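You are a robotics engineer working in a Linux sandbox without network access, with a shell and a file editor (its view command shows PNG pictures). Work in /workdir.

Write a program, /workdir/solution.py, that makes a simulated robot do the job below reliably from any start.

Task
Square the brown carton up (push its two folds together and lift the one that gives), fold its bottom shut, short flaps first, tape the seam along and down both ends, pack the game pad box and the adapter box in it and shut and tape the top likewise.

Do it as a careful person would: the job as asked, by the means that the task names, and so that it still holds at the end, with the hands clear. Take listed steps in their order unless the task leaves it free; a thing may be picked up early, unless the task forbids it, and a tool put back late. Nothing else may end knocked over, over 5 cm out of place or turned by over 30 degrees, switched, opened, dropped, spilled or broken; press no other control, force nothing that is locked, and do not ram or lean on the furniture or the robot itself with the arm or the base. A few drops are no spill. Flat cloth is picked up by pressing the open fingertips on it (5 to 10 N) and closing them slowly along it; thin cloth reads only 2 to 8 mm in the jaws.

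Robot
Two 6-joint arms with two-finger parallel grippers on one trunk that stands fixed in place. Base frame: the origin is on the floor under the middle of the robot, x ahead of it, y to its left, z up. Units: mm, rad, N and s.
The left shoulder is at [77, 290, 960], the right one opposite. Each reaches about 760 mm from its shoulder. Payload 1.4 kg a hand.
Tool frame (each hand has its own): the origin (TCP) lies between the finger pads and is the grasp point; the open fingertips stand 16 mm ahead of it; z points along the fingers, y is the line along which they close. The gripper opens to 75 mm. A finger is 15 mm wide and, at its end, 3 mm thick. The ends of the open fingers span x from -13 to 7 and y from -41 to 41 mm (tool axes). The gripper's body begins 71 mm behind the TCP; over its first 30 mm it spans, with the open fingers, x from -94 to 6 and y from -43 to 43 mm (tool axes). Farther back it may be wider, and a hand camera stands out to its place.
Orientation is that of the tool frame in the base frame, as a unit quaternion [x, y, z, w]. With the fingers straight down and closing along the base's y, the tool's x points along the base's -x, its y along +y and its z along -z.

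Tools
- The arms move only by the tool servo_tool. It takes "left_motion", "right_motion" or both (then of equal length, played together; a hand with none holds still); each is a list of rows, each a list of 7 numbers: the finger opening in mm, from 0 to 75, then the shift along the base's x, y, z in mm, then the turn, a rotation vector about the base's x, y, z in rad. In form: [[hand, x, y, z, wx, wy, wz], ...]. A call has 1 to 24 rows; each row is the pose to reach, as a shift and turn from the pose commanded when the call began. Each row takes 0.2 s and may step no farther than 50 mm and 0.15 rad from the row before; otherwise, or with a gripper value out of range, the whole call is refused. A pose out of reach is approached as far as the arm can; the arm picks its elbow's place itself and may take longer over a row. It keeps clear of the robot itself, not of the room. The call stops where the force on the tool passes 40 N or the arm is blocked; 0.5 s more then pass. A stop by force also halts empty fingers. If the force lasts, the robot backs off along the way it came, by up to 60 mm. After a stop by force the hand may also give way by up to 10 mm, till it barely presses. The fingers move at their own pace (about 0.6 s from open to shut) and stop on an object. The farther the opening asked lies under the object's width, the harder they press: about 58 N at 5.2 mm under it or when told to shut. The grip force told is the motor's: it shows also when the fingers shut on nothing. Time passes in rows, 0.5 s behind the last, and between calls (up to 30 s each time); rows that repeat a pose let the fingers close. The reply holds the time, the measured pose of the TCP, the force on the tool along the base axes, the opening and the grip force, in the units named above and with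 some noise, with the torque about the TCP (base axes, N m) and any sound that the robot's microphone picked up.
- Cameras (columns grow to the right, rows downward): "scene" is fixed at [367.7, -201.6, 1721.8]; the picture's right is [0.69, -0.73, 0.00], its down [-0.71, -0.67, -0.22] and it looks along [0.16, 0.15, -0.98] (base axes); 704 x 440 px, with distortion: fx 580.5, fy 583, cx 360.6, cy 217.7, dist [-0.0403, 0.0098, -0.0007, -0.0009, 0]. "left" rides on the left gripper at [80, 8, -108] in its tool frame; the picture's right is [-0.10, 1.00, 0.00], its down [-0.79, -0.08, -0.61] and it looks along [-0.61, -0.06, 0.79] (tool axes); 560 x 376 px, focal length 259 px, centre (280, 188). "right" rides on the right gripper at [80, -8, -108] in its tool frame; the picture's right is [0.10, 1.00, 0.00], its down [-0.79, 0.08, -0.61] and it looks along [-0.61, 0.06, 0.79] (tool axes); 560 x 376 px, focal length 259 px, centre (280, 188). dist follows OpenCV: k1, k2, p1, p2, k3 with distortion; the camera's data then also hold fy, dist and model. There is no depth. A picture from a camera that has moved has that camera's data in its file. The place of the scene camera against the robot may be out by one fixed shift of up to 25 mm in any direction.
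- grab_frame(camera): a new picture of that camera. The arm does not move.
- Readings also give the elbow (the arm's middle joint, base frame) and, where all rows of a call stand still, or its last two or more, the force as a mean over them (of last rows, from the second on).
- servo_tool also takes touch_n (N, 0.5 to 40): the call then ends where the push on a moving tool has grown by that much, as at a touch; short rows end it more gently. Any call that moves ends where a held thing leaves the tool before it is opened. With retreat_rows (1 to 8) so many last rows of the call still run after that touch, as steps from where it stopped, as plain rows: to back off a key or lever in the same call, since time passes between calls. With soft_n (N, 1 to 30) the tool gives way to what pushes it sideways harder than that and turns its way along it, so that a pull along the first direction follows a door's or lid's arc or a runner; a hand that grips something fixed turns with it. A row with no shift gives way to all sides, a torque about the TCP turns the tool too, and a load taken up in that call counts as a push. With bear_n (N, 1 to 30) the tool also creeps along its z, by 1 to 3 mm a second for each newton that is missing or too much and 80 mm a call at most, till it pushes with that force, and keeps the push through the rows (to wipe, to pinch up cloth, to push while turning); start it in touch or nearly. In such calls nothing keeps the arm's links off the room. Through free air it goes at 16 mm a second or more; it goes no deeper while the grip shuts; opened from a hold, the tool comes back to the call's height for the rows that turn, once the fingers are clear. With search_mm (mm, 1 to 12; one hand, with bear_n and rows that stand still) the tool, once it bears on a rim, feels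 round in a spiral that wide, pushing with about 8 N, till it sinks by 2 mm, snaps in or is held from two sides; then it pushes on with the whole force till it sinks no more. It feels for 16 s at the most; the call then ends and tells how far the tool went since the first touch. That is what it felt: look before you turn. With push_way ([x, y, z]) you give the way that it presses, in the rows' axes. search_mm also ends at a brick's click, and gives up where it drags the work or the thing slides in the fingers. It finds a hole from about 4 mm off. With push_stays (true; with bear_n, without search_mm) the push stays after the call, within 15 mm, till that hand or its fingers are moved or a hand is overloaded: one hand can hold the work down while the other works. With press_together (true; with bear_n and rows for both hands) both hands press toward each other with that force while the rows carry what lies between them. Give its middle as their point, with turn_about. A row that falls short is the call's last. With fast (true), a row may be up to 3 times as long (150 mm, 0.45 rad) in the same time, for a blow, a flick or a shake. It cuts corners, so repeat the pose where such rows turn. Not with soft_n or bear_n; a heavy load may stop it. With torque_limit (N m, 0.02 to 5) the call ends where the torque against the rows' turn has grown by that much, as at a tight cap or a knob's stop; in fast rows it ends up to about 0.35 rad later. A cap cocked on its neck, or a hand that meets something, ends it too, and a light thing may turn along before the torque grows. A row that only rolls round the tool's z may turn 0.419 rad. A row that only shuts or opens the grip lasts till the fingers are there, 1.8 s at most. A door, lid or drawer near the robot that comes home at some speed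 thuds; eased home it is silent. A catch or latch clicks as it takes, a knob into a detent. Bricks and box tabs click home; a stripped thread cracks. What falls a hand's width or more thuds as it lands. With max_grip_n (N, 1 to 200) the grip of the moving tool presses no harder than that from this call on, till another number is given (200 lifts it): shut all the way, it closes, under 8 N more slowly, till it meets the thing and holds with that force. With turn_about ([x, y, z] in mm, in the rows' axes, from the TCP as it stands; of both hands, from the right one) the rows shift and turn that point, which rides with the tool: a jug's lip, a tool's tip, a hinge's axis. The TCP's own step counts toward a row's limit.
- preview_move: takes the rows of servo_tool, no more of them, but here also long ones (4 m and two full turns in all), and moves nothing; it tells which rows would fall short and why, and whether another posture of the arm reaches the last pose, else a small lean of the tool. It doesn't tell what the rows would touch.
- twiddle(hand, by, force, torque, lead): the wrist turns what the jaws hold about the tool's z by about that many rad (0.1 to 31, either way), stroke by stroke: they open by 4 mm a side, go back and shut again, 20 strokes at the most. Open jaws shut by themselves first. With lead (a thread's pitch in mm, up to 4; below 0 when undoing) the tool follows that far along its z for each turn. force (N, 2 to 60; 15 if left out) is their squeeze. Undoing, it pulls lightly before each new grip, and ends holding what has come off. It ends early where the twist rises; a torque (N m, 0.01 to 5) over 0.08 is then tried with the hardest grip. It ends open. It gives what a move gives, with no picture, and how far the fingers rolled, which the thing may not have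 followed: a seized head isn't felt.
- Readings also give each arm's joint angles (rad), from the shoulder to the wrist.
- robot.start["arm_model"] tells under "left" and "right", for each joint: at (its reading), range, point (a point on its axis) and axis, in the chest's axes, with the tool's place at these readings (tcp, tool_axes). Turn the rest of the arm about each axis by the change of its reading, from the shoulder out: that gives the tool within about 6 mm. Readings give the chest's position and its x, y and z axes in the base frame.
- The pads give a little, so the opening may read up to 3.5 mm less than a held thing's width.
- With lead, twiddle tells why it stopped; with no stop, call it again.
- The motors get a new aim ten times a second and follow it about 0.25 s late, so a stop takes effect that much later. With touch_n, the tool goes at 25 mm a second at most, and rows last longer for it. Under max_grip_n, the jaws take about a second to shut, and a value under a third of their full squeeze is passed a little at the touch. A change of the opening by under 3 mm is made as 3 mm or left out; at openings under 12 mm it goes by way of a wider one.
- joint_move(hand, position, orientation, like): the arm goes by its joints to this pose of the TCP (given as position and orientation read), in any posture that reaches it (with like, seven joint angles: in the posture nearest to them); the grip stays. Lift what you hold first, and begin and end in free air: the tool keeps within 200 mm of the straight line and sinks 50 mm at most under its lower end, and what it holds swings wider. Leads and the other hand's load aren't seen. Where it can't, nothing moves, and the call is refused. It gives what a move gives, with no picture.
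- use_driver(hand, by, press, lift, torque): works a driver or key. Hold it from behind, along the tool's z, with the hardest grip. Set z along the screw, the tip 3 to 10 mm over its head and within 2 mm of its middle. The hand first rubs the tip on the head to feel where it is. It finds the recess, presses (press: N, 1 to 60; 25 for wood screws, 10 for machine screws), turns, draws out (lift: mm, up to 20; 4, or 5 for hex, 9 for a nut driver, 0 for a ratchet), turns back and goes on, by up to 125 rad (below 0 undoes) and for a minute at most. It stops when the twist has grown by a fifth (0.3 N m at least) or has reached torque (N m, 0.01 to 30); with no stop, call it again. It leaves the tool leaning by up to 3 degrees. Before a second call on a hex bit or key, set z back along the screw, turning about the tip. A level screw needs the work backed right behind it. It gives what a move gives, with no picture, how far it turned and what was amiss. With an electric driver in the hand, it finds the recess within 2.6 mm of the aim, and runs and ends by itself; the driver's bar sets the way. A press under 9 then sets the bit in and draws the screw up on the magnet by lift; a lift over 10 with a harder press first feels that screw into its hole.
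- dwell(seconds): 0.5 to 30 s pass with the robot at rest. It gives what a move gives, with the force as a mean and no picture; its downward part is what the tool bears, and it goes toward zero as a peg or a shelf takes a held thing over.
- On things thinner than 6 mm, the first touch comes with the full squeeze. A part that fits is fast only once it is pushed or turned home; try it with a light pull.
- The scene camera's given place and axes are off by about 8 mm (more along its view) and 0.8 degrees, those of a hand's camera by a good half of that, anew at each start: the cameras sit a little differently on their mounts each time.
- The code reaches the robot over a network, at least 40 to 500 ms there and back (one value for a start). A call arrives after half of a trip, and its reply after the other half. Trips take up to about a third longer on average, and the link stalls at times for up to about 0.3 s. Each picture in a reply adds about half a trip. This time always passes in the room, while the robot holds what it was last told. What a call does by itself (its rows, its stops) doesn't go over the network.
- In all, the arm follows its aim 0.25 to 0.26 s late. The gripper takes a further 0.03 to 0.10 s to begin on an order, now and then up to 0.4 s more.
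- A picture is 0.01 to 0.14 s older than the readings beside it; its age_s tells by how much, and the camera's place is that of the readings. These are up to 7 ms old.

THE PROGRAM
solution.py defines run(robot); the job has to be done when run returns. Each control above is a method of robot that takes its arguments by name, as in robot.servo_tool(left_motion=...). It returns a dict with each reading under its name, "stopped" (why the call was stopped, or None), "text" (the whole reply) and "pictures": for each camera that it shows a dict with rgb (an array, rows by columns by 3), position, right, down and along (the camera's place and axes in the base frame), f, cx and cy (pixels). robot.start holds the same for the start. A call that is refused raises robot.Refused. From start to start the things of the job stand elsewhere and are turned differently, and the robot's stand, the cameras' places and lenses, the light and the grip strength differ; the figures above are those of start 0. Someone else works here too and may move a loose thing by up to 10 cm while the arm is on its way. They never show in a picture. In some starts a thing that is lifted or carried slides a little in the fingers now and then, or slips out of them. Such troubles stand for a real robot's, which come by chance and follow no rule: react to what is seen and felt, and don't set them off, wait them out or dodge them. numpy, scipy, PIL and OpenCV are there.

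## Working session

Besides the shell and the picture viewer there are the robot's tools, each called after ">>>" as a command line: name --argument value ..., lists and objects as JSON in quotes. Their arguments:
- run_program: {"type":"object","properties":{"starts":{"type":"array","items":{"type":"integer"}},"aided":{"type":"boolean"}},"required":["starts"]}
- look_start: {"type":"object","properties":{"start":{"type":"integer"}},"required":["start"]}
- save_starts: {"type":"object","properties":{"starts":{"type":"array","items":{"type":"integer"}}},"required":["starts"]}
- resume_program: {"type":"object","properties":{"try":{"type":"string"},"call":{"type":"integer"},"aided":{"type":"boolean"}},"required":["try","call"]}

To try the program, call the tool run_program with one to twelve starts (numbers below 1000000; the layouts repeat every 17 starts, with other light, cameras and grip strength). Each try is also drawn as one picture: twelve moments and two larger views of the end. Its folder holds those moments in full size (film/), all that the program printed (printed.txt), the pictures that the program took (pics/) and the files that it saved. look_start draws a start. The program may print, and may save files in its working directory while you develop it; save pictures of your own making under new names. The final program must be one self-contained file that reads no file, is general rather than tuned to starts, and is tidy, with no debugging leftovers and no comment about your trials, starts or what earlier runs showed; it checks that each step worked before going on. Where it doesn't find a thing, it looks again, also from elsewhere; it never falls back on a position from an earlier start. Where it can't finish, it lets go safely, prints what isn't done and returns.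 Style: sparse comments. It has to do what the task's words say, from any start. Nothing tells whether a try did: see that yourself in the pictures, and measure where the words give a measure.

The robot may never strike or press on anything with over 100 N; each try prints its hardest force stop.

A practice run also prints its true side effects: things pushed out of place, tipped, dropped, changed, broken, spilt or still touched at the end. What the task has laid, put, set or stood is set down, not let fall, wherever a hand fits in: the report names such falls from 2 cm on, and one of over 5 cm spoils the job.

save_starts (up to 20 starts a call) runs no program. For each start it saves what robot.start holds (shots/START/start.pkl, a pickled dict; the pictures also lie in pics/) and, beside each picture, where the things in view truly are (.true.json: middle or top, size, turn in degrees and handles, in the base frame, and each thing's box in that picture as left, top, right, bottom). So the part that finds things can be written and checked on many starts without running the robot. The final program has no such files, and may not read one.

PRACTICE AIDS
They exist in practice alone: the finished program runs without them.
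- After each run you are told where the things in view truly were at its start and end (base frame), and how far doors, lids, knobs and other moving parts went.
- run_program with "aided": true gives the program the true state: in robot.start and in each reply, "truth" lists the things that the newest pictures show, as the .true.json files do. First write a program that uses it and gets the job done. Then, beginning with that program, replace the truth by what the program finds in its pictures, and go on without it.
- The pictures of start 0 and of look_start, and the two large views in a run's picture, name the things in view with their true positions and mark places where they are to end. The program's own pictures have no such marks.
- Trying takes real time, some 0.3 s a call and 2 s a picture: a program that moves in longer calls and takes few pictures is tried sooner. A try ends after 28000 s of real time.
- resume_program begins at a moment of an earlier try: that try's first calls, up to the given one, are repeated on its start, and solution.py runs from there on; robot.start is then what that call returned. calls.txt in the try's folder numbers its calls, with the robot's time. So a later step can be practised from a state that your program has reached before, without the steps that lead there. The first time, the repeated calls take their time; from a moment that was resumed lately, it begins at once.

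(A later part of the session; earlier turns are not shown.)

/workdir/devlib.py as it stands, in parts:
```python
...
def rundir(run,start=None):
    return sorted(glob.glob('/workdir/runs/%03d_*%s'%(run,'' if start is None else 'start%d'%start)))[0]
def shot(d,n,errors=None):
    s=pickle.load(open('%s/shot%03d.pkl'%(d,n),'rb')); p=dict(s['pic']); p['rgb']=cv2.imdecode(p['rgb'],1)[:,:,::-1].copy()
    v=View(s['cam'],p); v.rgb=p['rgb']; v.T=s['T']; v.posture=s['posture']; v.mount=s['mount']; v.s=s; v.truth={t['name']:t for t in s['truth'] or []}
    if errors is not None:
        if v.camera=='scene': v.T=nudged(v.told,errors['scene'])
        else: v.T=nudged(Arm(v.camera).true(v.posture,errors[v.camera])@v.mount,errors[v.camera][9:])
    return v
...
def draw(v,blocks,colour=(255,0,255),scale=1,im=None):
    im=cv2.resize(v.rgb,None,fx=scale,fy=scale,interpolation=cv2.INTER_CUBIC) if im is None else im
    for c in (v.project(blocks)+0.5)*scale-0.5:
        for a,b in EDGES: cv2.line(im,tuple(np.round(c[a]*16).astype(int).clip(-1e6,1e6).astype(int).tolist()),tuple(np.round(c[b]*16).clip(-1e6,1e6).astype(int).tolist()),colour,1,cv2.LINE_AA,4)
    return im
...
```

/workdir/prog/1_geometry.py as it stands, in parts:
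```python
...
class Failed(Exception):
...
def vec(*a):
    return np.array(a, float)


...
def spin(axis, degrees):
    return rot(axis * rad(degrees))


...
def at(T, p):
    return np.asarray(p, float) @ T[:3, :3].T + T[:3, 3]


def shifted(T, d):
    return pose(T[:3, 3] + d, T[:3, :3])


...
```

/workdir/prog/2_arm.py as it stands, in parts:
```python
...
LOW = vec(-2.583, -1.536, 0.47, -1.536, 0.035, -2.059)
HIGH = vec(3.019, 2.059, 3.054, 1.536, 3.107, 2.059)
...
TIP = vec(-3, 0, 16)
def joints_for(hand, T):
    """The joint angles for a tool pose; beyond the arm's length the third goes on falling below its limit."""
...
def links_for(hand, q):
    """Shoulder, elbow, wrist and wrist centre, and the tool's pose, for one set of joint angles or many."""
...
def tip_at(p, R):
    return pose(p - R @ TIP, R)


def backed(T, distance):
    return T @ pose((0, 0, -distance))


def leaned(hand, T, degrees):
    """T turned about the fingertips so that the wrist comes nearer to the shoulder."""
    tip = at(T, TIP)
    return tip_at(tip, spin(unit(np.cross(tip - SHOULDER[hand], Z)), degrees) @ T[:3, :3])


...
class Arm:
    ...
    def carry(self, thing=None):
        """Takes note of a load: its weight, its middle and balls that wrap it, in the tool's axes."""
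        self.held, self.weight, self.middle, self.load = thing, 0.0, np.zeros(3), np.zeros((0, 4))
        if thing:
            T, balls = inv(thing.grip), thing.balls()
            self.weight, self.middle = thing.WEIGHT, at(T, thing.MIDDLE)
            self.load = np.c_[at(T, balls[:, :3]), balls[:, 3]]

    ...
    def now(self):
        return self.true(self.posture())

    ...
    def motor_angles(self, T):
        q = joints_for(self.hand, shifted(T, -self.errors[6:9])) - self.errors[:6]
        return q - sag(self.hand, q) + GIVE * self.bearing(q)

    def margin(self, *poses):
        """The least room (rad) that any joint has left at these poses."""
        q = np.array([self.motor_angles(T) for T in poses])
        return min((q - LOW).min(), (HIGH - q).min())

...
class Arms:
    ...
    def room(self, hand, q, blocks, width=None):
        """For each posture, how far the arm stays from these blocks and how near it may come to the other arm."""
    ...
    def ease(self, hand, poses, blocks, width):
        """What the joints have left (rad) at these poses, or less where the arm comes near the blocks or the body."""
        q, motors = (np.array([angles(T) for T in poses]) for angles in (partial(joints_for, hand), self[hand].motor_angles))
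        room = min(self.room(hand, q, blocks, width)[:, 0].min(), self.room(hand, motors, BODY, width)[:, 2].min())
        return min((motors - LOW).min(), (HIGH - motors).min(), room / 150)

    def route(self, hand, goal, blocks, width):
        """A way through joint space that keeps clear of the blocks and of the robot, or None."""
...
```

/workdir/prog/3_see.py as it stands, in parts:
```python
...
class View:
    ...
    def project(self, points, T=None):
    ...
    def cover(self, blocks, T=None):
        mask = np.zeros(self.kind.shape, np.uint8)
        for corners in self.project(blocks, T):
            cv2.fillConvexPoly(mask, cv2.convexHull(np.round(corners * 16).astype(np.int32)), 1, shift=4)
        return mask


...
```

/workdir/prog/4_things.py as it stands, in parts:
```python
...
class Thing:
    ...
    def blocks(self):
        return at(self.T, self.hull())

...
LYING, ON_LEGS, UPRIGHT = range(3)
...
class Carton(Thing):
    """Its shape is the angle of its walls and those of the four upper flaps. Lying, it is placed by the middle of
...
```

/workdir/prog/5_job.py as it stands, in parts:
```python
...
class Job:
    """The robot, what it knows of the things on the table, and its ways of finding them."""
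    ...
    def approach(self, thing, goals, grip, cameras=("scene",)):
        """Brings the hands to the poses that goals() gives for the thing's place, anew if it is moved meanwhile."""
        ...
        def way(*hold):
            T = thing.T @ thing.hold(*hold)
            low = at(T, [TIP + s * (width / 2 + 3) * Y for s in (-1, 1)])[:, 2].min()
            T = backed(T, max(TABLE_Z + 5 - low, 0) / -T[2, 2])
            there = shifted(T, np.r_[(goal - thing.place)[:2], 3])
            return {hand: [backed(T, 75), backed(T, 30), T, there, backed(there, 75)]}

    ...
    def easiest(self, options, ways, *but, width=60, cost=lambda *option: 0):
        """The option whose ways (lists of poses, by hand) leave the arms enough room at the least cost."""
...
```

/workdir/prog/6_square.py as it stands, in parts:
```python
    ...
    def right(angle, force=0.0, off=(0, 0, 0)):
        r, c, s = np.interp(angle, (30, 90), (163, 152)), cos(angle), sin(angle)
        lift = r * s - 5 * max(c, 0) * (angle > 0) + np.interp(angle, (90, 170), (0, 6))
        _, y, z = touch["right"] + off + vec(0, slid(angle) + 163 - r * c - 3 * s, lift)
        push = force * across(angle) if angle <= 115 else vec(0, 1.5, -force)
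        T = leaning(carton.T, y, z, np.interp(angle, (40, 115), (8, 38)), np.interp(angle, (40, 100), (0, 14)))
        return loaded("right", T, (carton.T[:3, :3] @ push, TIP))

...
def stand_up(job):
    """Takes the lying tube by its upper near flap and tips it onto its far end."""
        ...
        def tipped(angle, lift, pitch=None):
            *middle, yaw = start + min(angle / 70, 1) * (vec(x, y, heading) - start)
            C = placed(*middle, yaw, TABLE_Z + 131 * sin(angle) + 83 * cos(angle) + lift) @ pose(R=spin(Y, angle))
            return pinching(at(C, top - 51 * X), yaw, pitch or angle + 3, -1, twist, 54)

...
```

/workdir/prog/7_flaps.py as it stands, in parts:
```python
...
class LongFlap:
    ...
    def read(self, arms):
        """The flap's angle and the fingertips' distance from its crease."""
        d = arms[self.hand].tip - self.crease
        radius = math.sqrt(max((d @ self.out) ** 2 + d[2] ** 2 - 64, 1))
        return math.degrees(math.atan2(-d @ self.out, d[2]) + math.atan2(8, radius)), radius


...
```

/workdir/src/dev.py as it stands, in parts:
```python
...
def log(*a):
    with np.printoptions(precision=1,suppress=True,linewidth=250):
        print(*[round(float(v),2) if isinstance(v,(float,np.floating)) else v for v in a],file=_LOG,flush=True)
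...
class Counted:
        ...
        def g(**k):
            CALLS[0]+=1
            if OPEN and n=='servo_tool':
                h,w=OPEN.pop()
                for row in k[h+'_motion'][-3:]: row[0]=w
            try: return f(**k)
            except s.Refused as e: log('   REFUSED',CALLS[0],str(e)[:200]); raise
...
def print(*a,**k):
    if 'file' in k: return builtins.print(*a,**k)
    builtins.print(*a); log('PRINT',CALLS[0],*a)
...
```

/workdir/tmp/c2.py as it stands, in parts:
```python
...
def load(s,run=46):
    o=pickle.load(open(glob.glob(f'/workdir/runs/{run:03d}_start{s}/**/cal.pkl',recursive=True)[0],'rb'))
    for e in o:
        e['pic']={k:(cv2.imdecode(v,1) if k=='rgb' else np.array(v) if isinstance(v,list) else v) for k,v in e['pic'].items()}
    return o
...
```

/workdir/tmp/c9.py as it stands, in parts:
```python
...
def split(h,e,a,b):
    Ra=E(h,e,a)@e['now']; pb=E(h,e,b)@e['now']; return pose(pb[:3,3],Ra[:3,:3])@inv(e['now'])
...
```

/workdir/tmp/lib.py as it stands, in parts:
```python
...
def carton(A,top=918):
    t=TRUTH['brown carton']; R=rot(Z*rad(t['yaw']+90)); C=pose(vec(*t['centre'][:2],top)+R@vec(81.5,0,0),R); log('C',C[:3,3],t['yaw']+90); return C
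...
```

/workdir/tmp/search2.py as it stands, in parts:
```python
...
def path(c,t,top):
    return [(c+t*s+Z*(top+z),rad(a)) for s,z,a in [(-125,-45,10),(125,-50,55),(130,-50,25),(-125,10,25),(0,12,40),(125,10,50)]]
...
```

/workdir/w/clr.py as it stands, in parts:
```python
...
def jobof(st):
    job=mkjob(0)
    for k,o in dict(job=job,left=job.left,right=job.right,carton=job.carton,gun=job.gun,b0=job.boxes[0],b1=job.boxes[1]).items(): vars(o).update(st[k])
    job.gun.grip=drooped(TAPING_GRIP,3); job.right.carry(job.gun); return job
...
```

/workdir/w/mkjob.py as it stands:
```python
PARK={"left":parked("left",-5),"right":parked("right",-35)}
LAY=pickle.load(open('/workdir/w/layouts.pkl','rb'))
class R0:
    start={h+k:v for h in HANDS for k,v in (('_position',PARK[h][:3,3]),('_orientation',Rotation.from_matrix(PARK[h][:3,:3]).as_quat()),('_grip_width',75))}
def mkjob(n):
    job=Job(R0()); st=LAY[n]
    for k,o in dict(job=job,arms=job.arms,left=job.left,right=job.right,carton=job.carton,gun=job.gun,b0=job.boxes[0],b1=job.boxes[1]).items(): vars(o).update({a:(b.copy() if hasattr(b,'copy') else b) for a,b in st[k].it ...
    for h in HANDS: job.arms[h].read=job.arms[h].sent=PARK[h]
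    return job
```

```bash
cd /workdir && ./p <<'E' | grep -v locate
d=rundir(67,141)
v=shot(d,138)
st=v.s['state']
c=Carton((0,0,0)); vars(c).update(st['carton'])
print(c.place,c.shape,st['job']['scene_errors'],st['left']['errors'],st['right']['errors'])
for k,t in v.truth.items(): print(k,t.get('centre'),t.get('yaw'),t.get('size'))
v0=shot(d,0)
print({k:(t.get('centre'),t.get('yaw')) for k,t in v0.truth.items() if 'flap' not in k and 'wall' not in k})
c.place=vec(384.5,-66.9,-2.7)
im=draw(v,c.blocks(),scale=2)
pal=cv2.resize(PAL[v.kind],None,fx=2,fy=2,interpolation=cv2.INTER_NEAREST)
p=v.project(c.blocks()).reshape(-1,2)*2; x0,y0=np.maximum(p.min(0)-100,0).astype(int); x1,y1=(p.max(0)+100).astype(int)
cv2.imwrite('tmp/a.png',np.hstack([im[y0:y1,x0:x1],pal[y0:y1,x0:x1]])[:,:,::-1])
E
```

```text
[400. -80.  -7.] [89.2600477   0.87795686  0.72883181 -4.82975827  1.00956131] [ 1.17426408e+01  5.77237347e+00 -1.23266820e+01  8.08089568e-03
 -1.41032513e-02  7.47192921e-03] [-6.20992248e-03 -3.11595967e-02  1.59929053e-02  3.51551477e-02
 -7.08687773e-03  6.68242250e-03 -4.08939905e+00 -2.19095844e+00
 -6.82121140e+00 -4.71589826e-01 -2.63983103e+00 -1.29533317e+01
 -7.09402889e-03  4.91429995e-03  3.17303488e-03] [-1.90728704e-02 -1.42301217e-02  1.39737656e-02  4.19999024e-02
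  4.59729829e-03 -4.06632483e-02  2.31568706e+00  7.80775498e+00
 -3.75023792e+00 -4.87789721e+00  1.40199185e+00 -5.38318162e+00
 -9.57072565e-03  3.30750397e-03  4.32360195e-03]
brown carton [487.0, -71.0, 792.0] -96.0 [220.0, 101.0, 4.0]
game pad box [455.0, -44.0, 767.0] -4.0 [56.0, 135.0, 40.0]
brown carton inside None -96.0 [208.0, 148.0]
adapter box [385.0, -39.0, 772.0] -10.0 [55.0, 90.0, 50.0]
brown carton back top flap [323.0, -60.0, 884.0] None None
brown carton right top flap [394.0, -177.0, 880.0] None None
brown carton back wall [324.0, -61.0, 792.0] None None
brown carton left top flap [417.0, 45.0, 880.0] None None
brown carton front top flap [487.0, -71.0, 884.0] None None
brown carton right wall [394.0, -177.0, 792.0] None None
brown carton back bottom flap [364.0, -65.0, 742.0] None None
brown carton left wall [417.0, 45.0, 792.0] None None
brown carton right bottom flap [397.0, -136.0, 746.0] None None
brown carton left bottom flap [415.0, 5.0, 746.0] None None
brown carton front bottom flap [447.0, -67.0, 742.0] None None
leaflet [744.0, -93.0, 873.0] -107.0 [420.0, 193.0, 265.0]
{'brown carton': ([394.0, -104.0, 742.0], -111.0), 'game pad box': ([360.0, 179.0, 760.0], -94.0), 'brown carton inside': (None, -111.0), 'adapter box': ([364.0, 284.0, 765.0], -97.0)}
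```

View /workdir/tmp/a.png

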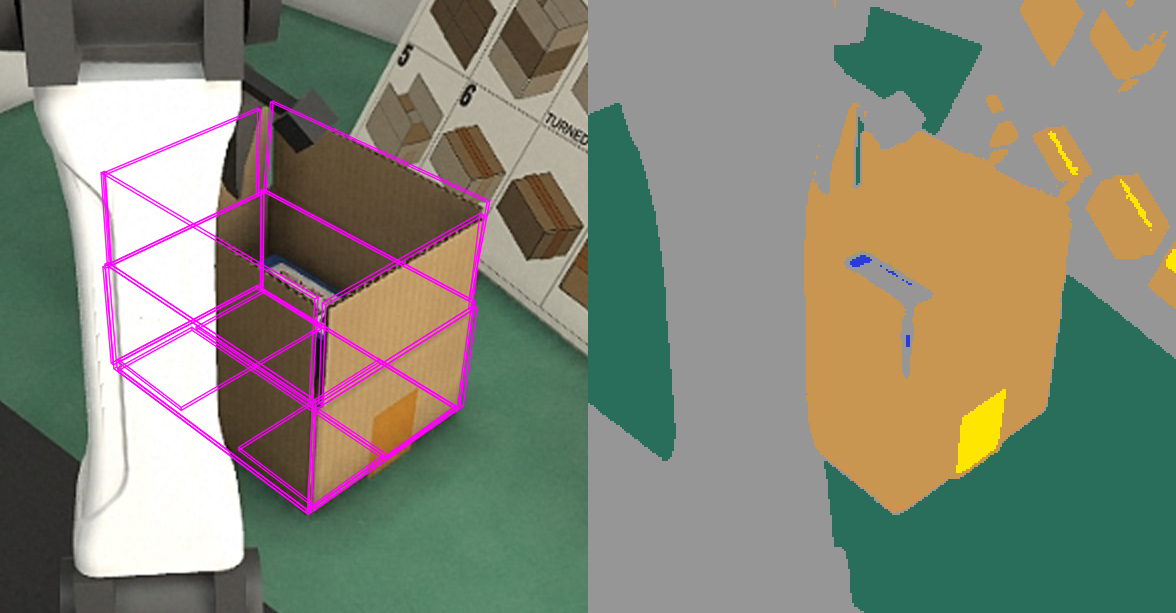

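```bash
cd /workdir && ./p <<'E' | grep -v locate
import re
rows={}
for d in sorted(glob.glob('runs/06[4-7]_*')):
    L=open(d+'/log.txt').read().splitlines(); step=''
    for i,l in enumerate(L):
        if l.startswith('== '): step=l.split()[1]; n=0
        if l.startswith('carry'):
            n+=1
            a=[np.array([float(x) for x in re.findall(r'-?\d+\.?\d*',g)]) for g in re.findall(r'\[(.*?)\]',l)]
            nxt=next((m for m in L[i+1:i+12] if 'locate carton' in m),None)
            if nxt is None: continue
            seen=np.array([float(x) for x in re.findall(r'-?\d+\.?\d*',re.findall(r'\[(.*?)\]',nxt)[1])])[:3]
            exp=a[0]+a[2][0]*(a[1]-a[0])
            rows.setdefault((step,min(n,4),a[2][0]==1),[]).append((d[5:],np.r_[exp-a[0],seen-exp],a[2]))
for k in sorted(rows):
    M=np.array([r[1] for r in rows[k]])
    log(k,len(M),'move',M[:,:3].mean(0),'miss',M[:,3:].mean(0),'sd',M[:,3:].std(0))
for k in sorted(rows):
    if k[1]>=2 and k[2] and k[0] in('short','short2','pad','adapter') or k[1]>=3:
        for r in rows[k][:9]: log(k,*r)
E
```

```text
('adapter', 1, np.True_) 1 move [-2.6 39.2  6.1] miss [-2.  -3.2 -1.3] sd [0. 0. 0.]
('pad', 1, np.True_) 1 move [-12.6  19.5  15. ] miss [-1.8  4.2 -0.7] sd [0. 0. 0.]
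('pad', 2, np.True_) 1 move [ 0.5 -6.   1. ] miss [-4.3  7.6  0.2] sd [0. 0. 0.]
('pad', 3, np.True_) 1 move [ 14.2 -16.6   0.3] miss [-6.5  8.8 -0.1] sd [0. 0. 0.]
('seal', 1, np.False_) 27 move [38.8  4.3 54. ] miss [-6.9 -1.4 -0.1] sd [4.4 1.5 0.4]
('seal', 1, np.True_) 2 move [57.2 20.1 65.9] miss [-6.2 -1.5  0.1] sd [3.2 0.2 0.3]
('seal', 2, np.True_) 27 move [16.4  2.3 13.6] miss [-4.4 -3.3 -0.1] sd [1.8 2.1 0.4]
('seal2', 1, np.False_) 21 move [31.3 -5.8 56.3] miss [-4.2  1.6 -0.9] sd [3.3 2.4 0.4]
('seal2', 1, np.True_) 5 move [45.9 -1.4 68.3] miss [-6.   2.6 -0.6] sd [3.9 3.2 0.2]
('seal2', 2, np.True_) 22 move [12.  -3.2 14.3] miss [-5.1 -1.1 -0.5] sd [2.3 2.2 0.7]
('short', 1, np.False_) 10 move [ -6.8  86.8 -40.4] miss [-4.9 -4.   0.2] sd [2.2 2.5 0.3]
('short', 1, np.True_) 19 move [ -2.1 103.  -45.1] miss [-6.9 -4.9  0.1] sd [3.  2.4 0.6]
('short', 2, np.True_) 11 move [  3.9  29.7 -12.1] miss [-6.4 -0.5  0.3] sd [3.  1.4 0.5]
('short', 3, np.True_) 1 move [15.7 -1.   0.1] miss [-14.3   2.    0.3] sd [0. 0. 0.]
('short', 4, np.True_) 1 move [14.6 -2.2  0.2] miss [-11.6   2.1   0.9] sd [0. 0. 0.]
('short2', 1, np.True_) 27 move [22.7 -1.6 37.6] miss [-2.8  6.3 -0.9] sd [2.8 4.3 1. ]
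('short2', 2, np.True_) 1 move [ 10.7 -17.5  -2.3] miss [-15.5  13.1   4.3] sd [0. 0. 0.]
('short2', 3, np.True_) 1 move [ 15.1 -13.2  -4.1] miss [-16.6   8.8   3.5] sd [0. 0. 0.]
('short2', 4, np.True_) 21 move [17.5 -0.8  0.8] miss [-17.2   0.2  -1.2] sd [1.6 3.1 1.2]
('pad', 2, np.True_) 065_start124 [ 0.5 -6.   1.  -4.3  7.6  0.2] [ 1. -1.  0.]
('pad', 3, np.True_) 065_start124 [ 14.2 -16.6   0.3  -6.5   8.8  -0.1] [ 1. -1.  0.]
('short', 2, np.True_) 064_start110 [ 10.   27.8 -10.5  -7.6  -0.4   0. ] [ 1. -1. -5.]
('short', 2, np.True_) 064_start111 [  2.2  28.5 -11.   -5.5   0.2   0.6] [ 1. -1. -5.]
('short', 2, np.True_) 064_start114 [  4.3  53.9 -23.5  -6.8  -2.5  -0.2] [ 1. -1. -5.]
('short', 2, np.True_) 064_start119 [ -5.2  21.7 -10.6  -3.3  -0.1   0.7] [ 1. -1. -5.]
('short', 2, np.True_) 065_start123 [  2.1  30.4 -11.1  -4.8   1.9   1. ] [ 1. -1.  0.]
('short', 2, np.True_) 065_start124 [ 14.7  11.5  -0.9 -15.    1.2   0.3] [ 1. -1.  0.]
('short', 2, np.True_) 065_start126 [ -1.3  28.2 -10.3  -4.6  -0.5   0.4] [ 1. -1.  0.]
('short', 2, np.True_) 065_start127 [  5.   27.3 -10.6  -6.2   0.1   0.3] [ 1. -1. -5.]
('short', 2, np.True_) 065_start129 [  3.9  24.3 -10.8  -6.6  -2.9   0.1] [ 1. -1. -5.]
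('short', 3, np.True_) 065_start124 [ 15.7  -1.    0.1 -14.3   2.    0.3] [ 1. -1.  0.]
('short', 4, np.True_) 065_start124 [ 14.6  -2.2   0.2 -11.6   2.1   0.9] [ 1. -1.  0.]
('short2', 2, np.True_) 067_start141 [ 10.7 -17.5  -2.3 -15.5  13.1   4.3] [ 1. -1.  0.]
('short2', 3, np.True_) 067_start141 [ 15.1 -13.2  -4.1 -16.6   8.8   3.5] [ 1. -1.  0.]
('short2', 4, np.True_) 067_start141 [ 16.6  -8.9  -3.4 -18.2   8.    2.7] [ 1. -1.  0.]
('short2', 4, np.True_) 067_start141 [ 18.3  -8.   -2.6 -17.9   5.1   1.3] [ 1. -1.  0.]
('short2', 4, np.True_) 067_start141 [ 18.1  -5.8  -1.4 -20.    5.    0.2] [ 1. -1.  0.]
('short2', 4, np.True_) 067_start141 [ 20.   -4.9  -0.1 -19.7   3.8  -0.1] [ 1. -1.  0.]
('short2', 4, np.True_) 067_start141 [ 19.8  -3.9   0.1 -19.3   1.7  -0.5] [ 1. -1.  0.]
('short2', 4, np.True_) 067_start141 [ 19.5  -1.7   0.5 -17.3   1.9  -1.4] [ 1. -1.  0.]
('short2', 4, np.True_) 067_start141 [ 17.7  -1.8   1.3 -17.4   0.4  -1.2] [ 1. -1.  0.]
('short2', 4, np.True_) 067_start141 [ 17.9  -0.8   1.  -20.2   1.3  -1.7] [ 1. -1.  0.]
('short2', 4, np.True_) 067_start141 [ 20.4  -1.3   1.7 -18.7   0.1  -2. ] [ 1. -1.  0.]
```

```bash
cd /workdir && grep -E "easiest" runs/067_start172/log.txt | tail -3; ./p <<'E' | grep -v locate
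exec(open('w/clr.py').read())
st=pickle.load(open('runs/067_start172/ckpt_stand.pkl','rb'))['state']
job=jobof(st); job.right.carry()
print(job.carton.place,job.edge,job.right.rest[:3,3],job.right.now[:3,3])
log(job.right.errors*np.r_[[57.3]*6,1,1,1,1,1,1,[57.3]*3])
got={}
def tr(grip=None,**goals): got.update(goals); raise Failed('x')
job.travel=tr; job.find=lambda *a,**k:None
try: stand_up(job)
except Failed as e: print(e)
T=got['right']; log(T[:3,3],joints_for('right',T),job.right.motor_angles(T),LOW,HIGH); log(job.right.margin(T))
a,b=joints_for('right',job.right.aim),joints_for('right',T)
log(a); log(job.arms.room('right',np.array([a,b]),job.blocks(),60))
import time
for k in range(3):
    t=time.time(); w=job.arms.route('right',T,job.blocks(),75); print(w is None,time.time()-t)
for t in np.linspace(0,1,11): q=a+t*(b-a); log(t,job.arms.room('right',q,job.blocks(),75),job.right.margin(links_for('right',q)[1]))
E
```

```text
   easiest (np.float64(405.0), -140, 38, 10) 1.01
   easiest (np.float64(405.0), -140, 38, 10) 1.0
   easiest (np.float64(405.0), -140, 38, 10) 1.0
[ 376.30001249 -144.21194068   -5.50925743] 144.0 [ 196.92173573 -396.8027791  1005.67764794] [ 197.99097555 -398.0065748  1005.21890966]
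[-0.5 -1.   0.1 -1.9 -0.8 -0.5 -9.8  2.2 -1.5 -0.1 -1.1  4.  -0.5 -0.6 -0.5]
   easiest (np.float64(405.0), -140, 38, 10) 1.01
x
[ 227.6 -116.4 1022. ] [1.5 0.3 2.  1.7 2.9 0.8] [1.5 0.3 2.  1.7 2.9 0.7] [-2.6 -1.5  0.5 -1.5  0.  -2.1] [3.  2.1 3.1 1.5 3.1 2.1]
-0.12
[-0.6 -0.3  2.   1.4  1.6 -0.2]
[[157.  458.5  36.8]
 [ 77.8 168.6  18.9]]
True 5.256763219833374
True 5.247730731964111
True 5.08635139465332
0.0 [151.1 458.5  36.8] 0.12
0.1 [131.2 473.2  30.5] 0.08
0.2 [115.1 482.6  25.8] 0.05
0.3 [101.  463.5  22.3] 0.02
0.4 [ 85.7 414.7  19.6] -0.01
0.5 [ 72.4 358.5  17.5] -0.04
0.6 [ 63.1 302.   15.9] -0.07
0.7 [ 58.3 248.   14.9] -0.09
0.8 [ 61.4 203.1  15.1] -0.11
0.9 [ 65.  180.   16.3] -0.12
1.0 [ 70.8 168.6  18.9] -0.12
```

```bash
cd /workdir && cat > w/st.py <<'E'
exec(open('w/clr.py').read())
def stand_way(job,f=None):
    got={}
    def ez(options,way,*but,**k):
        b=Job.easiest(job,options,way,*but,**k); got['w']=way(*b)['right']; got['b']=b; raise Failed('x')
    job.easiest=ez; job.find=lambda *a,**k:None
    try: (f or stand_up)(job)
    except Failed as e:
        if str(e)!='x': print(e)
    return got
SS=[(d[5:],pickle.load(open(d+'/ckpt_stand.pkl','rb'))['state']) for d in sorted(glob.glob('runs/06[4-7]_*')) if os.path.exists(d+'/ckpt_stand.pkl')]
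E
./p <<'E' | grep -v -E "locate|easiest"
exec(open('w/st.py').read())
for n,st in SS:
    job=jobof(st); job.right.carry(); g=stand_way(job)
    if 'w' not in g: continue
    W=g['w']; bl=job.blocks(job.carton)[1:]
    log(n,job.carton.place,job.edge,[int(x) for x in g['b']],np.array([int(100*job.arms.ease('right',[T],bl,60)) for T in W]))
E
```

```text
064_start110 [ 419.8 -144.3   -3.6] 244.0 [405, -200, 45, 15] [14 14 18 36 53 70 63 48 33 20 14 20 24]
064_start111 [ 423.7 -120.4   -2.9] 248.0 [405, -200, 45, 15] [13 13 17 35 53 69 58 42 27 14 15 18 19]
064_start113 [ 416.1 -159.1  -12.8] 244.0 [405, -140, 38, 10] [-3 17 13 26 53 79 88 74 54 33  0  6 48]
064_start114 [ 421.  -149.6   -2.3] 208.0 [405, -200, 52, 15] [12 12 17 37 48 66 58 42 26 12 15 16 18]
064_start115 [ 440.1 -150.4   -5.2] 252.0 [405, -170, 38, 15] [12 12 14 28 53 77 87 74 59 40 13 19 53]
064_start116 [ 433.5 -150.9   -0.3] 252.0 [405, -170, 38, 15] [13 13 19 34 54 72 87 75 59 40 14 20 55]
064_start117 [ 432.5 -152.    -0.7] 248.0 [405, -200, 38, 20] [13 13 13 26 50 73 77 63 51 40 17 23 42]
064_start118 [ 422.7 -123.6   -1.3] 236.0 [405, -200, 38, 15] [14 14 19 36 53 71 72 58 45 34 17 23 37]
064_start119 [ 453.3 -150.1    1.1] 308.0 [438, -200, 45, 20] [11 11 22 41 56 67 54 41 28 16 12 18 20]
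064_start120 [ 443.9 -151.7   -3.4] 300.0 [430, -200, 38, 20] [13 13 14 28 53 76 69 55 42 30 13 19 33]
065_start122 [ 429.1 -154.5   -6.9] 236.0 [405, -200, 38, 15] [14 14 13 28 54 75 75 61 47 35 16 22 38]
065_start123 [ 444.  -147.6   -0.2] 292.0 [422, -200, 45, 10] [14 14 22 33 47 67 60 46 33 21 14 20 26]
065_start124 [ 394.9 -140.6   -5. ] 192.0 [405, -140, 38, 10] [ 0  3 13 27 54 72 85 71 57 36  4 11 49]
065_start125 [ 440.3 -148.6   -3.8] 248.0 [405, -200, 38, 15] [16 16 21 40 57 73 66 52 40 28 12 18 31]
065_start126 [ 441.3 -147.2   -1.2] 304.0 [434, -200, 45, 10] [10 10 16 36 48 67 57 43 29 16 12 18 21]
065_start127 [ 417.5 -142.3   -3.6] 244.0 [405, -200, 45, 15] [14 14 18 35 55 71 63 48 33 20 13 19 24]
065_start128 [ 420.2 -124.2   -3.3] 248.0 [405, -200, 38, 15] [13 13 15 31 54 71 68 54 40 28 11 17 31]
065_start129 [ 424.5 -150.1   -3.3] 252.0 [405, -200, 45, 15] [11 11 16 34 53 69 71 56 42 29 14 20 33]
065_start130 [ 428.6 -139.6   -3.6] 244.0 [405, -200, 38, 15] [13 13 17 33 56 73 77 63 50 38 16 22 41]
065_start131 [ 421.2 -145.7   -3.3] 204.0 [405, -200, 52, 15] [12 12 16 36 50 67 59 42 26 11 15 16 17]
065_start133 [ 433.8 -145.7   -0.9] 248.0 [405, -170, 38, 15] [13 13 18 33 57 76 87 75 58 39 12 18 54]
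065_start134 [ 434.2 -148.5   -3.5] 252.0 [405, -200, 38, 15] [12 12 15 31 56 73 72 58 45 34 15 20 37]
067_start124 [ 415.  -153.    -2.7] 188.0 [405, -170, 38, 15] [15 12 14 28 54 73 81 68 56 42 14 20 47]
067_start138 [ 394.7 -154.7   -1.6] 140.0 [405, -200, 45, 15] [ 9 13 13 30 49 66 64 49 34 22 14 20 26]
067_start140 [ 443.2 -147.3   -2.4] 292.0 [422, -200, 45, 10] [12 12 22 37 49 69 63 49 35 23 13 19 28]
067_start141 [ 406.6 -161.4   -8.1] 188.0 [405, -170, 38, 10] [10 12 14 30 53 71 80 66 53 38 10 16 44]
067_start172 [ 376.3 -144.2   -5.5] 144.0 [405, -140, 38, 10] [-12   5  11  24  52  74  82  69  50  27  -9  -1  42]
067_start175 [ 410.6 -147.3   -4.9] 188.0 [405, -200, 38, 10] [14 11 16 32 52 69 75 61 47 35 15 21 38]
067_start209 [ 420.7 -145.9   -1. ] 184.0 [405, -170, 38, 15] [13 13 17 32 55 73 79 66 55 43 14 20 46]
067_start56 [ 413.7 -146.    -6.3] 188.0 [405, -200, 38, 10] [15 14 15 31 54 71 75 60 46 33 14 20 37]
```

```bash
cd /workdir && ./p <<'E' | grep -v -E "locate|easiest"
exec(open('w/st.py').read())
for n,st in SS:
    if n not in ('067_start172','064_start113','065_start124','067_start138','065_start126'): continue
    job=jobof(st); job.right.carry(); g=stand_way(job)
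    W=g['w']; bl=job.blocks(job.carton)[1:]
    for dx in (0,-25):
      T1=shifted(W[1],dx*X)
      log(n,dx,'q',job.right.motor_angles(T1),job.right.motor_angles(shifted(T1,100*Z)))
      for rise in (100,70,40):
        log('   ',rise,[int(100*job.arms.ease('right',[shifted(leaned('right',T1,l),rise*Z)],bl,60)) for l in (-20,-10,0,10,20)],
            [int(100*job.arms.ease('right',[shifted(tip_at(at(T1,TIP),spin(job.carton.T[:3,1],p)@T1[:3,:3]),rise*Z)],bl,60)) for p in (-10,0,10,20,30)],
            [int(100*job.arms.ease('right',[shifted(tip_at(at(T1,TIP),spin(Z,p)@T1[:3,:3]),rise*Z)],bl,60)) for p in (-10,0,10,20,30)])
E
```

```text
064_start113 0 q [1.3 0.6 2.  1.2 2.9 0.7] [1.3 0.4 1.9 1.6 2.9 0.7]
    100 [2, 3, -3, -25, -71] [-69, -3, 17, 22, 21] [-38, -3, 13, 20, 34]
    70 [14, 14, 7, -14, -61] [-60, 7, 29, 34, 32] [-28, 7, 13, 20, 26]
    40 [25, 25, 17, -4, -51] [-51, 17, 32, 45, 44] [-18, 17, 13, 20, 20]
064_start113 -25 q [1.4 0.6 2.  1.4 2.9 0.9] [1.4 0.4 1.8 1.8 2.9 0.9]
    100 [-12, -15, -24, -40, -65] [-68, -24, 0, 9, 11] [-46, -24, 15, 14, 23]
    70 [-1, -4, -13, -29, -54] [-58, -13, 11, 21, 23] [-36, -13, 15, 14, 13]
    40 [8, 6, -2, -19, -45] [-49, -2, 22, 32, 35] [-26, -2, 15, 13, 7]
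065_start124 0 q [1.5 0.5 2.1 1.2 2.9 0.7] [1.5 0.2 2.  1.5 2.9 0.7]
    100 [9, 8, 0, -27, -73] [-59, 0, 20, 25, 25] [-30, 0, 13, 16, 19]
    70 [21, 20, 10, -16, -62] [-49, 10, 28, 34, 37] [-19, 10, 13, 9, 13]
    40 [28, 25, 18, -5, -53] [-39, 18, 29, 34, 41] [-9, 18, 13, 4, 6]
065_start124 -25 q [1.6 0.5 2.1 1.4 2.8 1. ] [1.6 0.3 2.  1.8 2.8 1. ]
    100 [-7, -11, -21, -39, -63] [-59, -21, 0, 11, 14] [-39, -21, 3, 0, 3]
    70 [4, 0, -10, -28, -53] [-49, -10, 12, 23, 26] [-28, -10, 3, 0, 1]
    40 [15, 11, 1, -17, -42] [-39, 1, 17, 24, 31] [-18, 1, 3, 0, -8]
065_start126 0 q [ 1.3  0.2  2.5 -0.1  3.  -0.5] [ 1.3 -0.1  2.3  0.4  3.  -0.5]
    100 [31, 21, 10, 1, -64] [0, 10, 27, 44, 49] [9, 10, 21, 30, 19]
    70 [31, 21, 10, 1, -80] [0, 10, 27, 44, 61] [9, 10, 21, 22, 8]
    40 [31, 21, 10, 1, -94] [-4, 10, 27, 44, 61] [9, 10, 21, 16, -3]
065_start126 -25 q [1.4 0.3 2.4 0.5 3.  0. ] [1.4 0.  2.2 1.  3.  0. ]
    100 [30, 19, 8, -2, -159] [-61, 8, 25, 42, 38] [-7, 8, 13, 27, 20]
    70 [30, 19, 8, -2, -148] [-50, 8, 25, 42, 50] [3, 8, 13, 18, 10]
    40 [30, 19, 8, -2, -138] [-40, 8, 25, 40, 50] [14, 8, 13, 12, -3]
067_start138 0 q [1.4 0.4 2.2 1.  3.  0.5] [1.4 0.2 2.  1.4 3.  0.5]
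    100 [12, 14, 9, -19, -91] [-67, 9, 24, 25, 21] [-31, 9, 11, 21, 24]
    70 [24, 22, 13, -7, -80] [-56, 13, 28, 36, 33] [-20, 13, 11, 16, 15]
    40 [30, 22, 13, 3, -71] [-47, 13, 28, 35, 42] [-9, 13, 11, 6, 3]
067_start138 -25 q [1.5 0.5 2.1 1.3 2.9 0.8] [1.5 0.3 2.  1.7 2.9 0.8]
    100 [-6, -9, -19, -41, -72] [-66, -19, 2, 9, 10] [-42, -19, 12, 13, 17]
    70 [5, 2, -7, -29, -62] [-56, -7, 14, 21, 22] [-31, -7, 12, 9, 11]
    40 [16, 13, 3, -18, -52] [-46, 3, 17, 24, 32] [-21, 3, 8, -4, 0]
067_start172 0 q [1.5 0.5 2.1 1.3 2.9 0.7] [1.5 0.3 2.  1.7 2.9 0.7]
    100 [-2, -3, -12, -34, -73] [-68, -12, 9, 16, 16] [-40, -12, 11, 16, 18]
    70 [9, 8, 0, -23, -62] [-58, 0, 21, 28, 28] [-29, 0, 11, 12, 13]
    40 [21, 19, 10, -12, -53] [-48, 10, 24, 30, 36] [-19, 10, 11, 2, 4]
067_start172 -25 q [1.6 0.6 2.1 1.5 2.9 1. ] [1.6 0.3 2.  1.8 2.9 1. ]
    100 [-18, -22, -31, -46, -66] [-68, -31, -8, 1, 5] [-48, -31, 0, 0, 2]
    70 [-7, -11, -19, -35, -56] [-57, -19, 3, 13, 17] [-38, -19, 3, 0, 2]
    40 [3, 0, -8, -24, -45] [-48, -8, 15, 21, 27] [-27, -8, 3, -1, -10]
```

```bash
cd /workdir && cp -r prog w/prog_067 && ./ed <<'E'
sub('6','''        return {"right": [shifted(backed(poses[0], 48), 100 * Z), backed(poses[0], 48), *poses, away]}''','''        return {"right": [shifted(backed(tipped(0, 0, 30), 62), 62 * Z), backed(poses[0], 48), *poses, away]}''')
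sub('6','''    arms, carton, plan = job.arms, job.carton, []
    lift = 6 if carton.stance == ON_LEGS else 2

    def held(share, side, twist, z=0.0):
        x, y, yaw = carton.place + share * (goal - carton.place)
''','''    arms, carton, plan, lead = job.arms, job.carton, [], np.zeros(3)
    lift = 6 if carton.stance == ON_LEGS else 2

    def held(share, side, twist, z=0.0):
        x, y, yaw = carton.place + share * (goal + lead - carton.place)
''')
sub('6','''            return
        job.approach(carton, above, {"right": 45})
''','''            return
        if plan and plan[0] == 1:
            lead += np.clip(0.7 * (goal - carton.place), (-12, -12, -3), (12, 12, 3))
        job.approach(carton, above, {"right": 45})
''')
E
./p <<'E' | grep -v -E "locate|easiest"
exec(open('w/st.py').read())
for n,st in SS:
    job=jobof(st); job.right.carry(); g=stand_way(job)
    if 'w' not in g: continue
    W=g['w']; bl=job.blocks(job.carton)[1:]
    log(n,job.carton.place,job.edge,[int(x) for x in g['b']],np.array([int(100*job.arms.ease('right',[T],bl,60)) for T in W]),job.arms.route('right',W[0],job.blocks(),75) is not None)
E
./L 67 141 square | grep -v "^  #" | cut -c1-170 | head -50
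```

```text
064_start110 [ 419.8 -144.3   -3.6] 244.0 [405, -200, 38, 20] [16 17 14 27 52 75 76 61 48 36 12 18 38] True
064_start111 [ 423.7 -120.4   -2.9] 248.0 [405, -200, 38, 20] [17 15 13 26 51 75 70 56 42 30 14 20 33] True
064_start113 [ 416.1 -159.1  -12.8] 244.0 [405, -200, 38, 10] [22 17 13 27 56 72 80 63 48 35 12 18 38] True
064_start114 [ 421.  -149.6   -2.3] 208.0 [405, -200, 45, 20] [14 14 13 28 54 72 71 55 41 28 15 21 31] True
064_start115 [ 440.1 -150.4   -5.2] 252.0 [405, -170, 38, 15] [35 12 14 28 53 77 87 74 59 40 13 19 53] True
064_start116 [ 433.5 -150.9   -0.3] 252.0 [405, -170, 38, 15] [42 13 19 34 54 72 87 75 59 40 14 20 55] True
064_start117 [ 432.5 -152.    -0.7] 248.0 [405, -200, 38, 20] [26 13 13 26 50 73 77 63 51 40 17 23 42] True
064_start118 [ 422.7 -123.6   -1.3] 236.0 [405, -200, 38, 15] [41 14 19 36 53 71 72 58 45 34 17 23 37] True
064_start119 [ 453.3 -150.1    1.1] 308.0 [438, -200, 45, 20] [42 11 22 41 56 67 54 41 28 16 12 18 20] True
064_start120 [ 443.9 -151.7   -3.4] 300.0 [430, -200, 38, 20] [26 13 14 28 53 76 69 55 42 30 13 19 33] True
065_start122 [ 429.1 -154.5   -6.9] 236.0 [405, -200, 38, 15] [28 14 13 28 54 75 75 61 47 35 16 22 38] True
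065_start123 [ 444.  -147.6   -0.2] 292.0 [422, -200, 45, 10] [47 14 22 33 47 67 60 46 33 21 14 20 26] True
065_start124 [ 394.9 -140.6   -5. ] 192.0 [405, -140, 38, 15] [12  4 13 21 46 72 90 76 58 38  7 13 52] True
065_start125 [ 440.3 -148.6   -3.8] 248.0 [405, -200, 38, 15] [43 16 21 40 57 73 66 52 40 28 12 18 31] True
065_start126 [ 441.3 -147.2   -1.2] 304.0 [434, -200, 45, 10] [44 10 16 36 48 67 57 43 29 16 12 18 21] True
065_start127 [ 417.5 -142.3   -3.6] 244.0 [405, -200, 45, 15] [31 14 18 35 55 71 63 48 33 20 13 19 24] True
065_start128 [ 420.2 -124.2   -3.3] 248.0 [405, -200, 38, 15] [29 13 15 31 54 71 68 54 40 28 11 17 31] True
065_start129 [ 424.5 -150.1   -3.3] 252.0 [405, -200, 38, 20] [17 13 12 25 50 73 84 70 55 38 12 18 47] True
065_start130 [ 428.6 -139.6   -3.6] 244.0 [405, -200, 38, 15] [37 13 17 33 56 73 77 63 50 38 16 22 41] True
065_start131 [ 421.2 -145.7   -3.3] 204.0 [405, -200, 45, 20] [12 14 12 27 53 74 71 55 40 27 15 20 31] True
065_start133 [ 433.8 -145.7   -0.9] 248.0 [405, -170, 38, 15] [40 13 18 33 57 76 87 75 58 39 12 18 54] True
065_start134 [ 434.2 -148.5   -3.5] 252.0 [405, -200, 38, 15] [35 12 15 31 56 73 72 58 45 34 15 20 37] True
067_start124 [ 415.  -153.    -2.7] 188.0 [405, -170, 38, 15] [33 12 14 28 54 73 81 68 56 42 14 20 47] True
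067_start138 [ 394.7 -154.7   -1.6] 140.0 [405, -200, 45, 15] [25 13 13 30 49 66 64 49 34 22 14 20 26] True
067_start140 [ 443.2 -147.3   -2.4] 292.0 [422, -200, 45, 10] [46 12 22 37 49 69 63 49 35 23 13 19 28] True
067_start141 [ 406.6 -161.4   -8.1] 188.0 [405, -170, 38, 15] [17 13 13 23 50 75 85 70 57 41 13 19 47] True
067_start172 [ 376.3 -144.2   -5.5] 144.0 [405, -200, 38, 10] [16  5 11 25 50 67 74 58 43 30  5 11 34] True
067_start175 [ 410.6 -147.3   -4.9] 188.0 [405, -170, 38, 15] [23 12 12 25 51 76 84 71 57 41 13 19 48] True
067_start209 [ 420.7 -145.9   -1. ] 184.0 [405, -170, 38, 15] [41 13 17 32 55 73 79 66 55 43 14 20 46] True
067_start56 [ 413.7 -146.    -6.3] 188.0 [405, -170, 38, 15] [18 14 12 24 49 75 85 70 57 40 12 18 46] True
== square call 64 t 99
   locate carton ['scene'] [ 378.6 -103.5  -21.3    2.     0.     0.     0.     0. ] shown 0.75 bare 0.0 unsure [1.2 0.7 0.4] 66
flat place [ 378.6 -103.5  -21.3] 102.93 [435. -80.  -2.] 0.48
   locate carton ['scene'] [ 378.5 -103.4  -21.3    2.     0.     0.     0.     0. ] shown 0.51 bare 0.0 unsure [0.6 0.6 0.2] 88
   locate carton ['scene'] [425.2 -82.3  -3.9   2.    0.    0.    0.    0. ] shown 0.62 bare 0.0 unsure [0.8 0.6 0.2] 122
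flat place [425.2 -82.3  -3.9] 8.76 [435. -80.  -2.] 0.48
   locate carton ['scene'] [425.3 -82.   -3.9   2.    0.    0.    0.    0. ] shown 0.59 bare 0.0 unsure [0.9 0.6 0.3] 117
   confirm carton 0.0
folds [  0.  111.6  -2.3] [   0.  -273.7   -5. ]
  arc (15, 18) [  1.1 115.4  -4.5] [  -3.3 -270.4   29.5]
  arc (55, 4) [ -3.  114.6  -1.2] [   1.2 -206.1  121.6]
  arc (115, 4) [-3.1 29.9 13.4] [   0.3 -126.9  127.7]
  over [ -0.7 133.8 167.6] [ -0.1 -82.7 103.7]
   locate carton ['scene'] [ 414.6 -144.3   -5.3   91.9    0.     0.     0.     0. ] shown 0.86 bare 0.0 unsure [1.2 0.8 0.5] 74
   locate carton ['scene'] [ 414.9 -144.3   -5.4   91.9    0.     0.     0.     0. ] shown 0.86 bare 0.0 unsure [1.2 0.8 0.5] 72
   locate carton ['scene'] [ 414.7 -143.2   -5.1   60.8    0.     0.     0.     0. ] shown 0.81 bare 0.0 unsure [1.2 0.6 0.3] 118
   locate carton ['scene'] [ 468.9 -100.2  -45.5   62.5    0.     0.     0.     0. ] shown 0.92 bare 0.01 unsure [6.  2.2 2.1] 10
   locate carton ['scene'] [ 414.4 -152.2   -5.7   25.     0.     0.     0.     0. ] shown 0.47 bare 0.3 unsure [ 3.2 11.9  2.4] 12
   locate carton ['scene'] [603.   42.8 -18.4  21.    0.    0.    0.    0. ] shown 0.94 bare 0.02 unsure [11.9  4.7  5. ] 3
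   locate carton ['scene'] [ 415.3 -148.5   -5.9    2.3    0.     0.     0.     0. ] shown 0.54 bare 0.32 unsure [2.5 4.3 2.2] 12
   locate carton ['scene'] [559.4  18.4 -35.9   1.9   0.    0.    0.    0. ] shown 0.94 bare 0.0 unsure [7.4 5.6 2. ] 4
PRINT 93 Trying to square: the walls do not stand square.
FAILED call 93 square_up:require(abs(job.carton.shape[0] - 90) < 
   recentre left [-0.   0.6 -0.2] [-0.1 -0.5  1.8]
   recentre right [-0.3 -0.5  0.8] [ 0.5 -0.1  0.8]
  withdrawn 103 False
   locate carton ['scene'] [ 414.7 -143.3   -5.1   60.8    0.     0.     0.     0. ] shown 0.78 bare 0.0 unsure [1.3 0.6 0.4] 106
   locate carton ['scene'] [ 414.3 -143.2   -5.    60.8    0.     0.     0.     0. ] shown 0.53 bare 0.05 unsure [1.8 0.6 0.3] 110
   confirm carton 0.05
  arc (115, 4) [ 0.9 93.4 15.7] [ -1.4 -69.1 129.8]
  over [ -0.8 199.1 167.2] [ -0.  -30.9 111.8]
   locate carton ['scene'] [ 406.6 -161.4   -8.1   91.9    0.     0.     0.     0. ] shown 0.88 bare 0.0 unsure [1.1 0.9 0.5] 68
   locate carton ['scene'] [ 406.7 -161.5   -8.2   91.9    0.     0.     0.     0. ] shown 0.88 bare 0.0 unsure [1.2 0.9 0.5] 66
   locate carton ['scene'] [ 406.6 -160.    -7.9   60.1    0.     0.     0.     0. ] shown 0.81 bare 0.0 unsure [1.2 0.8 0.4] 86
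   locate carton ['scene'] [ 465.3 -118.5  -47.6   60.9    0.     0.     0.     0. ] shown 0.92 bare 0.01 unsure [5.  2.7 2.8] 8
   locate carton ['scene'] [ 406.2 -156.6   -7.2   25.     0.     0.     0.     0. ] shown 0.51 bare 0.29 unsure [2.7 7.7 2.4] 12
   locate carton ['scene'] [483.5 -41.  -35.   23.1   0.    0.    0.    0. ] shown 0.91 bare 0.0 unsure [11.9 11.8  5.9] 2
   locate carton ['scene'] [ 408.  -150.    -8.1    1.9    0.     0.     0.     0. ] shown 0.57 bare 0.29 unsure [ 2.9 11.9  1.7] 12
   locate carton ['scene'] [540.8  18.  -25.    2.1   0.    0.    0.    0. ] shown 0.91 bare 0.01 unsure [4.3 5.9 2.3] 6
== stand call 121 t 241
   locate carton ['scene'] [ 406.6 -161.5   -8.1   92.     0.     0.     0.     0. ] shown 0.88 bare 0.0 unsure [1.1 0.8 0.5] 69
   locate carton ['scene', 'right'] [ 406.1 -160.7   -7.9   91.6    0.     0.     0.     0. ] shown 0.99 bare 0.0 unsure [0.6 0.7 0.4] 111
  pinch 2.13
   locate carton ['scene'] [ 391.9 -163.    38.    89.6    0.     0.     3.3    0. ] shown 0.68 bare 0.0 unsure [3.2 3.9 0.8] 57
   locate carton ['scene'] [ 489.4 -120.1   34.6   93.2    0.     0.     0.     0. ] shown 0.88 bare 0.01 unsure [11.3  7.6  5.5] 7
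   locate carton ['scene'] [ 414.4 -159.5   -6.8   91.6    0.     0.     0.     0. ] shown 0.8 bare 0.1 unsure [3.7 2.8 3.8] 5
```

```bash
cd /workdir && grep -B22 -A3 "PRINT 93" runs/067_start141/log.txt | grep -E "^  #|PRINT"; ./p <<'E' | grep -v locate
d=rundir(67,141)
import re
L=open(d+'/log.txt').read().split('PRINT 93')[0]
n=int(re.findall(r'  #(\d+)',L)[-1]); v=shot(d,n)
c=Carton((414.6,-144.3,-5.3)); c.shape[0]=91.9
im=draw(v,c.blocks(),scale=2); c2=Carton((414.7,-143.2,-5.1)); c2.shape[0]=60.8
im2=draw(v,c2.blocks(),scale=2)
for k in (c,c2):
    print(np.bincount(v.kind[v.cover(k.blocks())>0],minlength=8))
p=v.project(c.blocks()).reshape(-1,2)*2; x0,y0=np.maximum(p.min(0)-100,0).astype(int); x1,y1=(p.max(0)+100).astype(int)
cv2.imwrite('tmp/a.png',np.hstack([im[y0:y1,x0:x1],im2[y0:y1,x0:x1]])[:,:,::-1])
E
```

```text
  #37 lW=2 rW=2
  #38 lW=2 rW=2
  #39 lW=2 rW=2
  #40 lW=92.6 rW=92.6 [430, -144, 742] y-96.0 t0
PRINT 93 Trying to square: the walls do not stand square.
  #41 lW=92.6 rW=92.6 [430, -144, 742] y-96.0 t0
[ 5161   112 33028     0     0    32     0     0]
[ 6137    60 24991     0     0   182     0     0]
```

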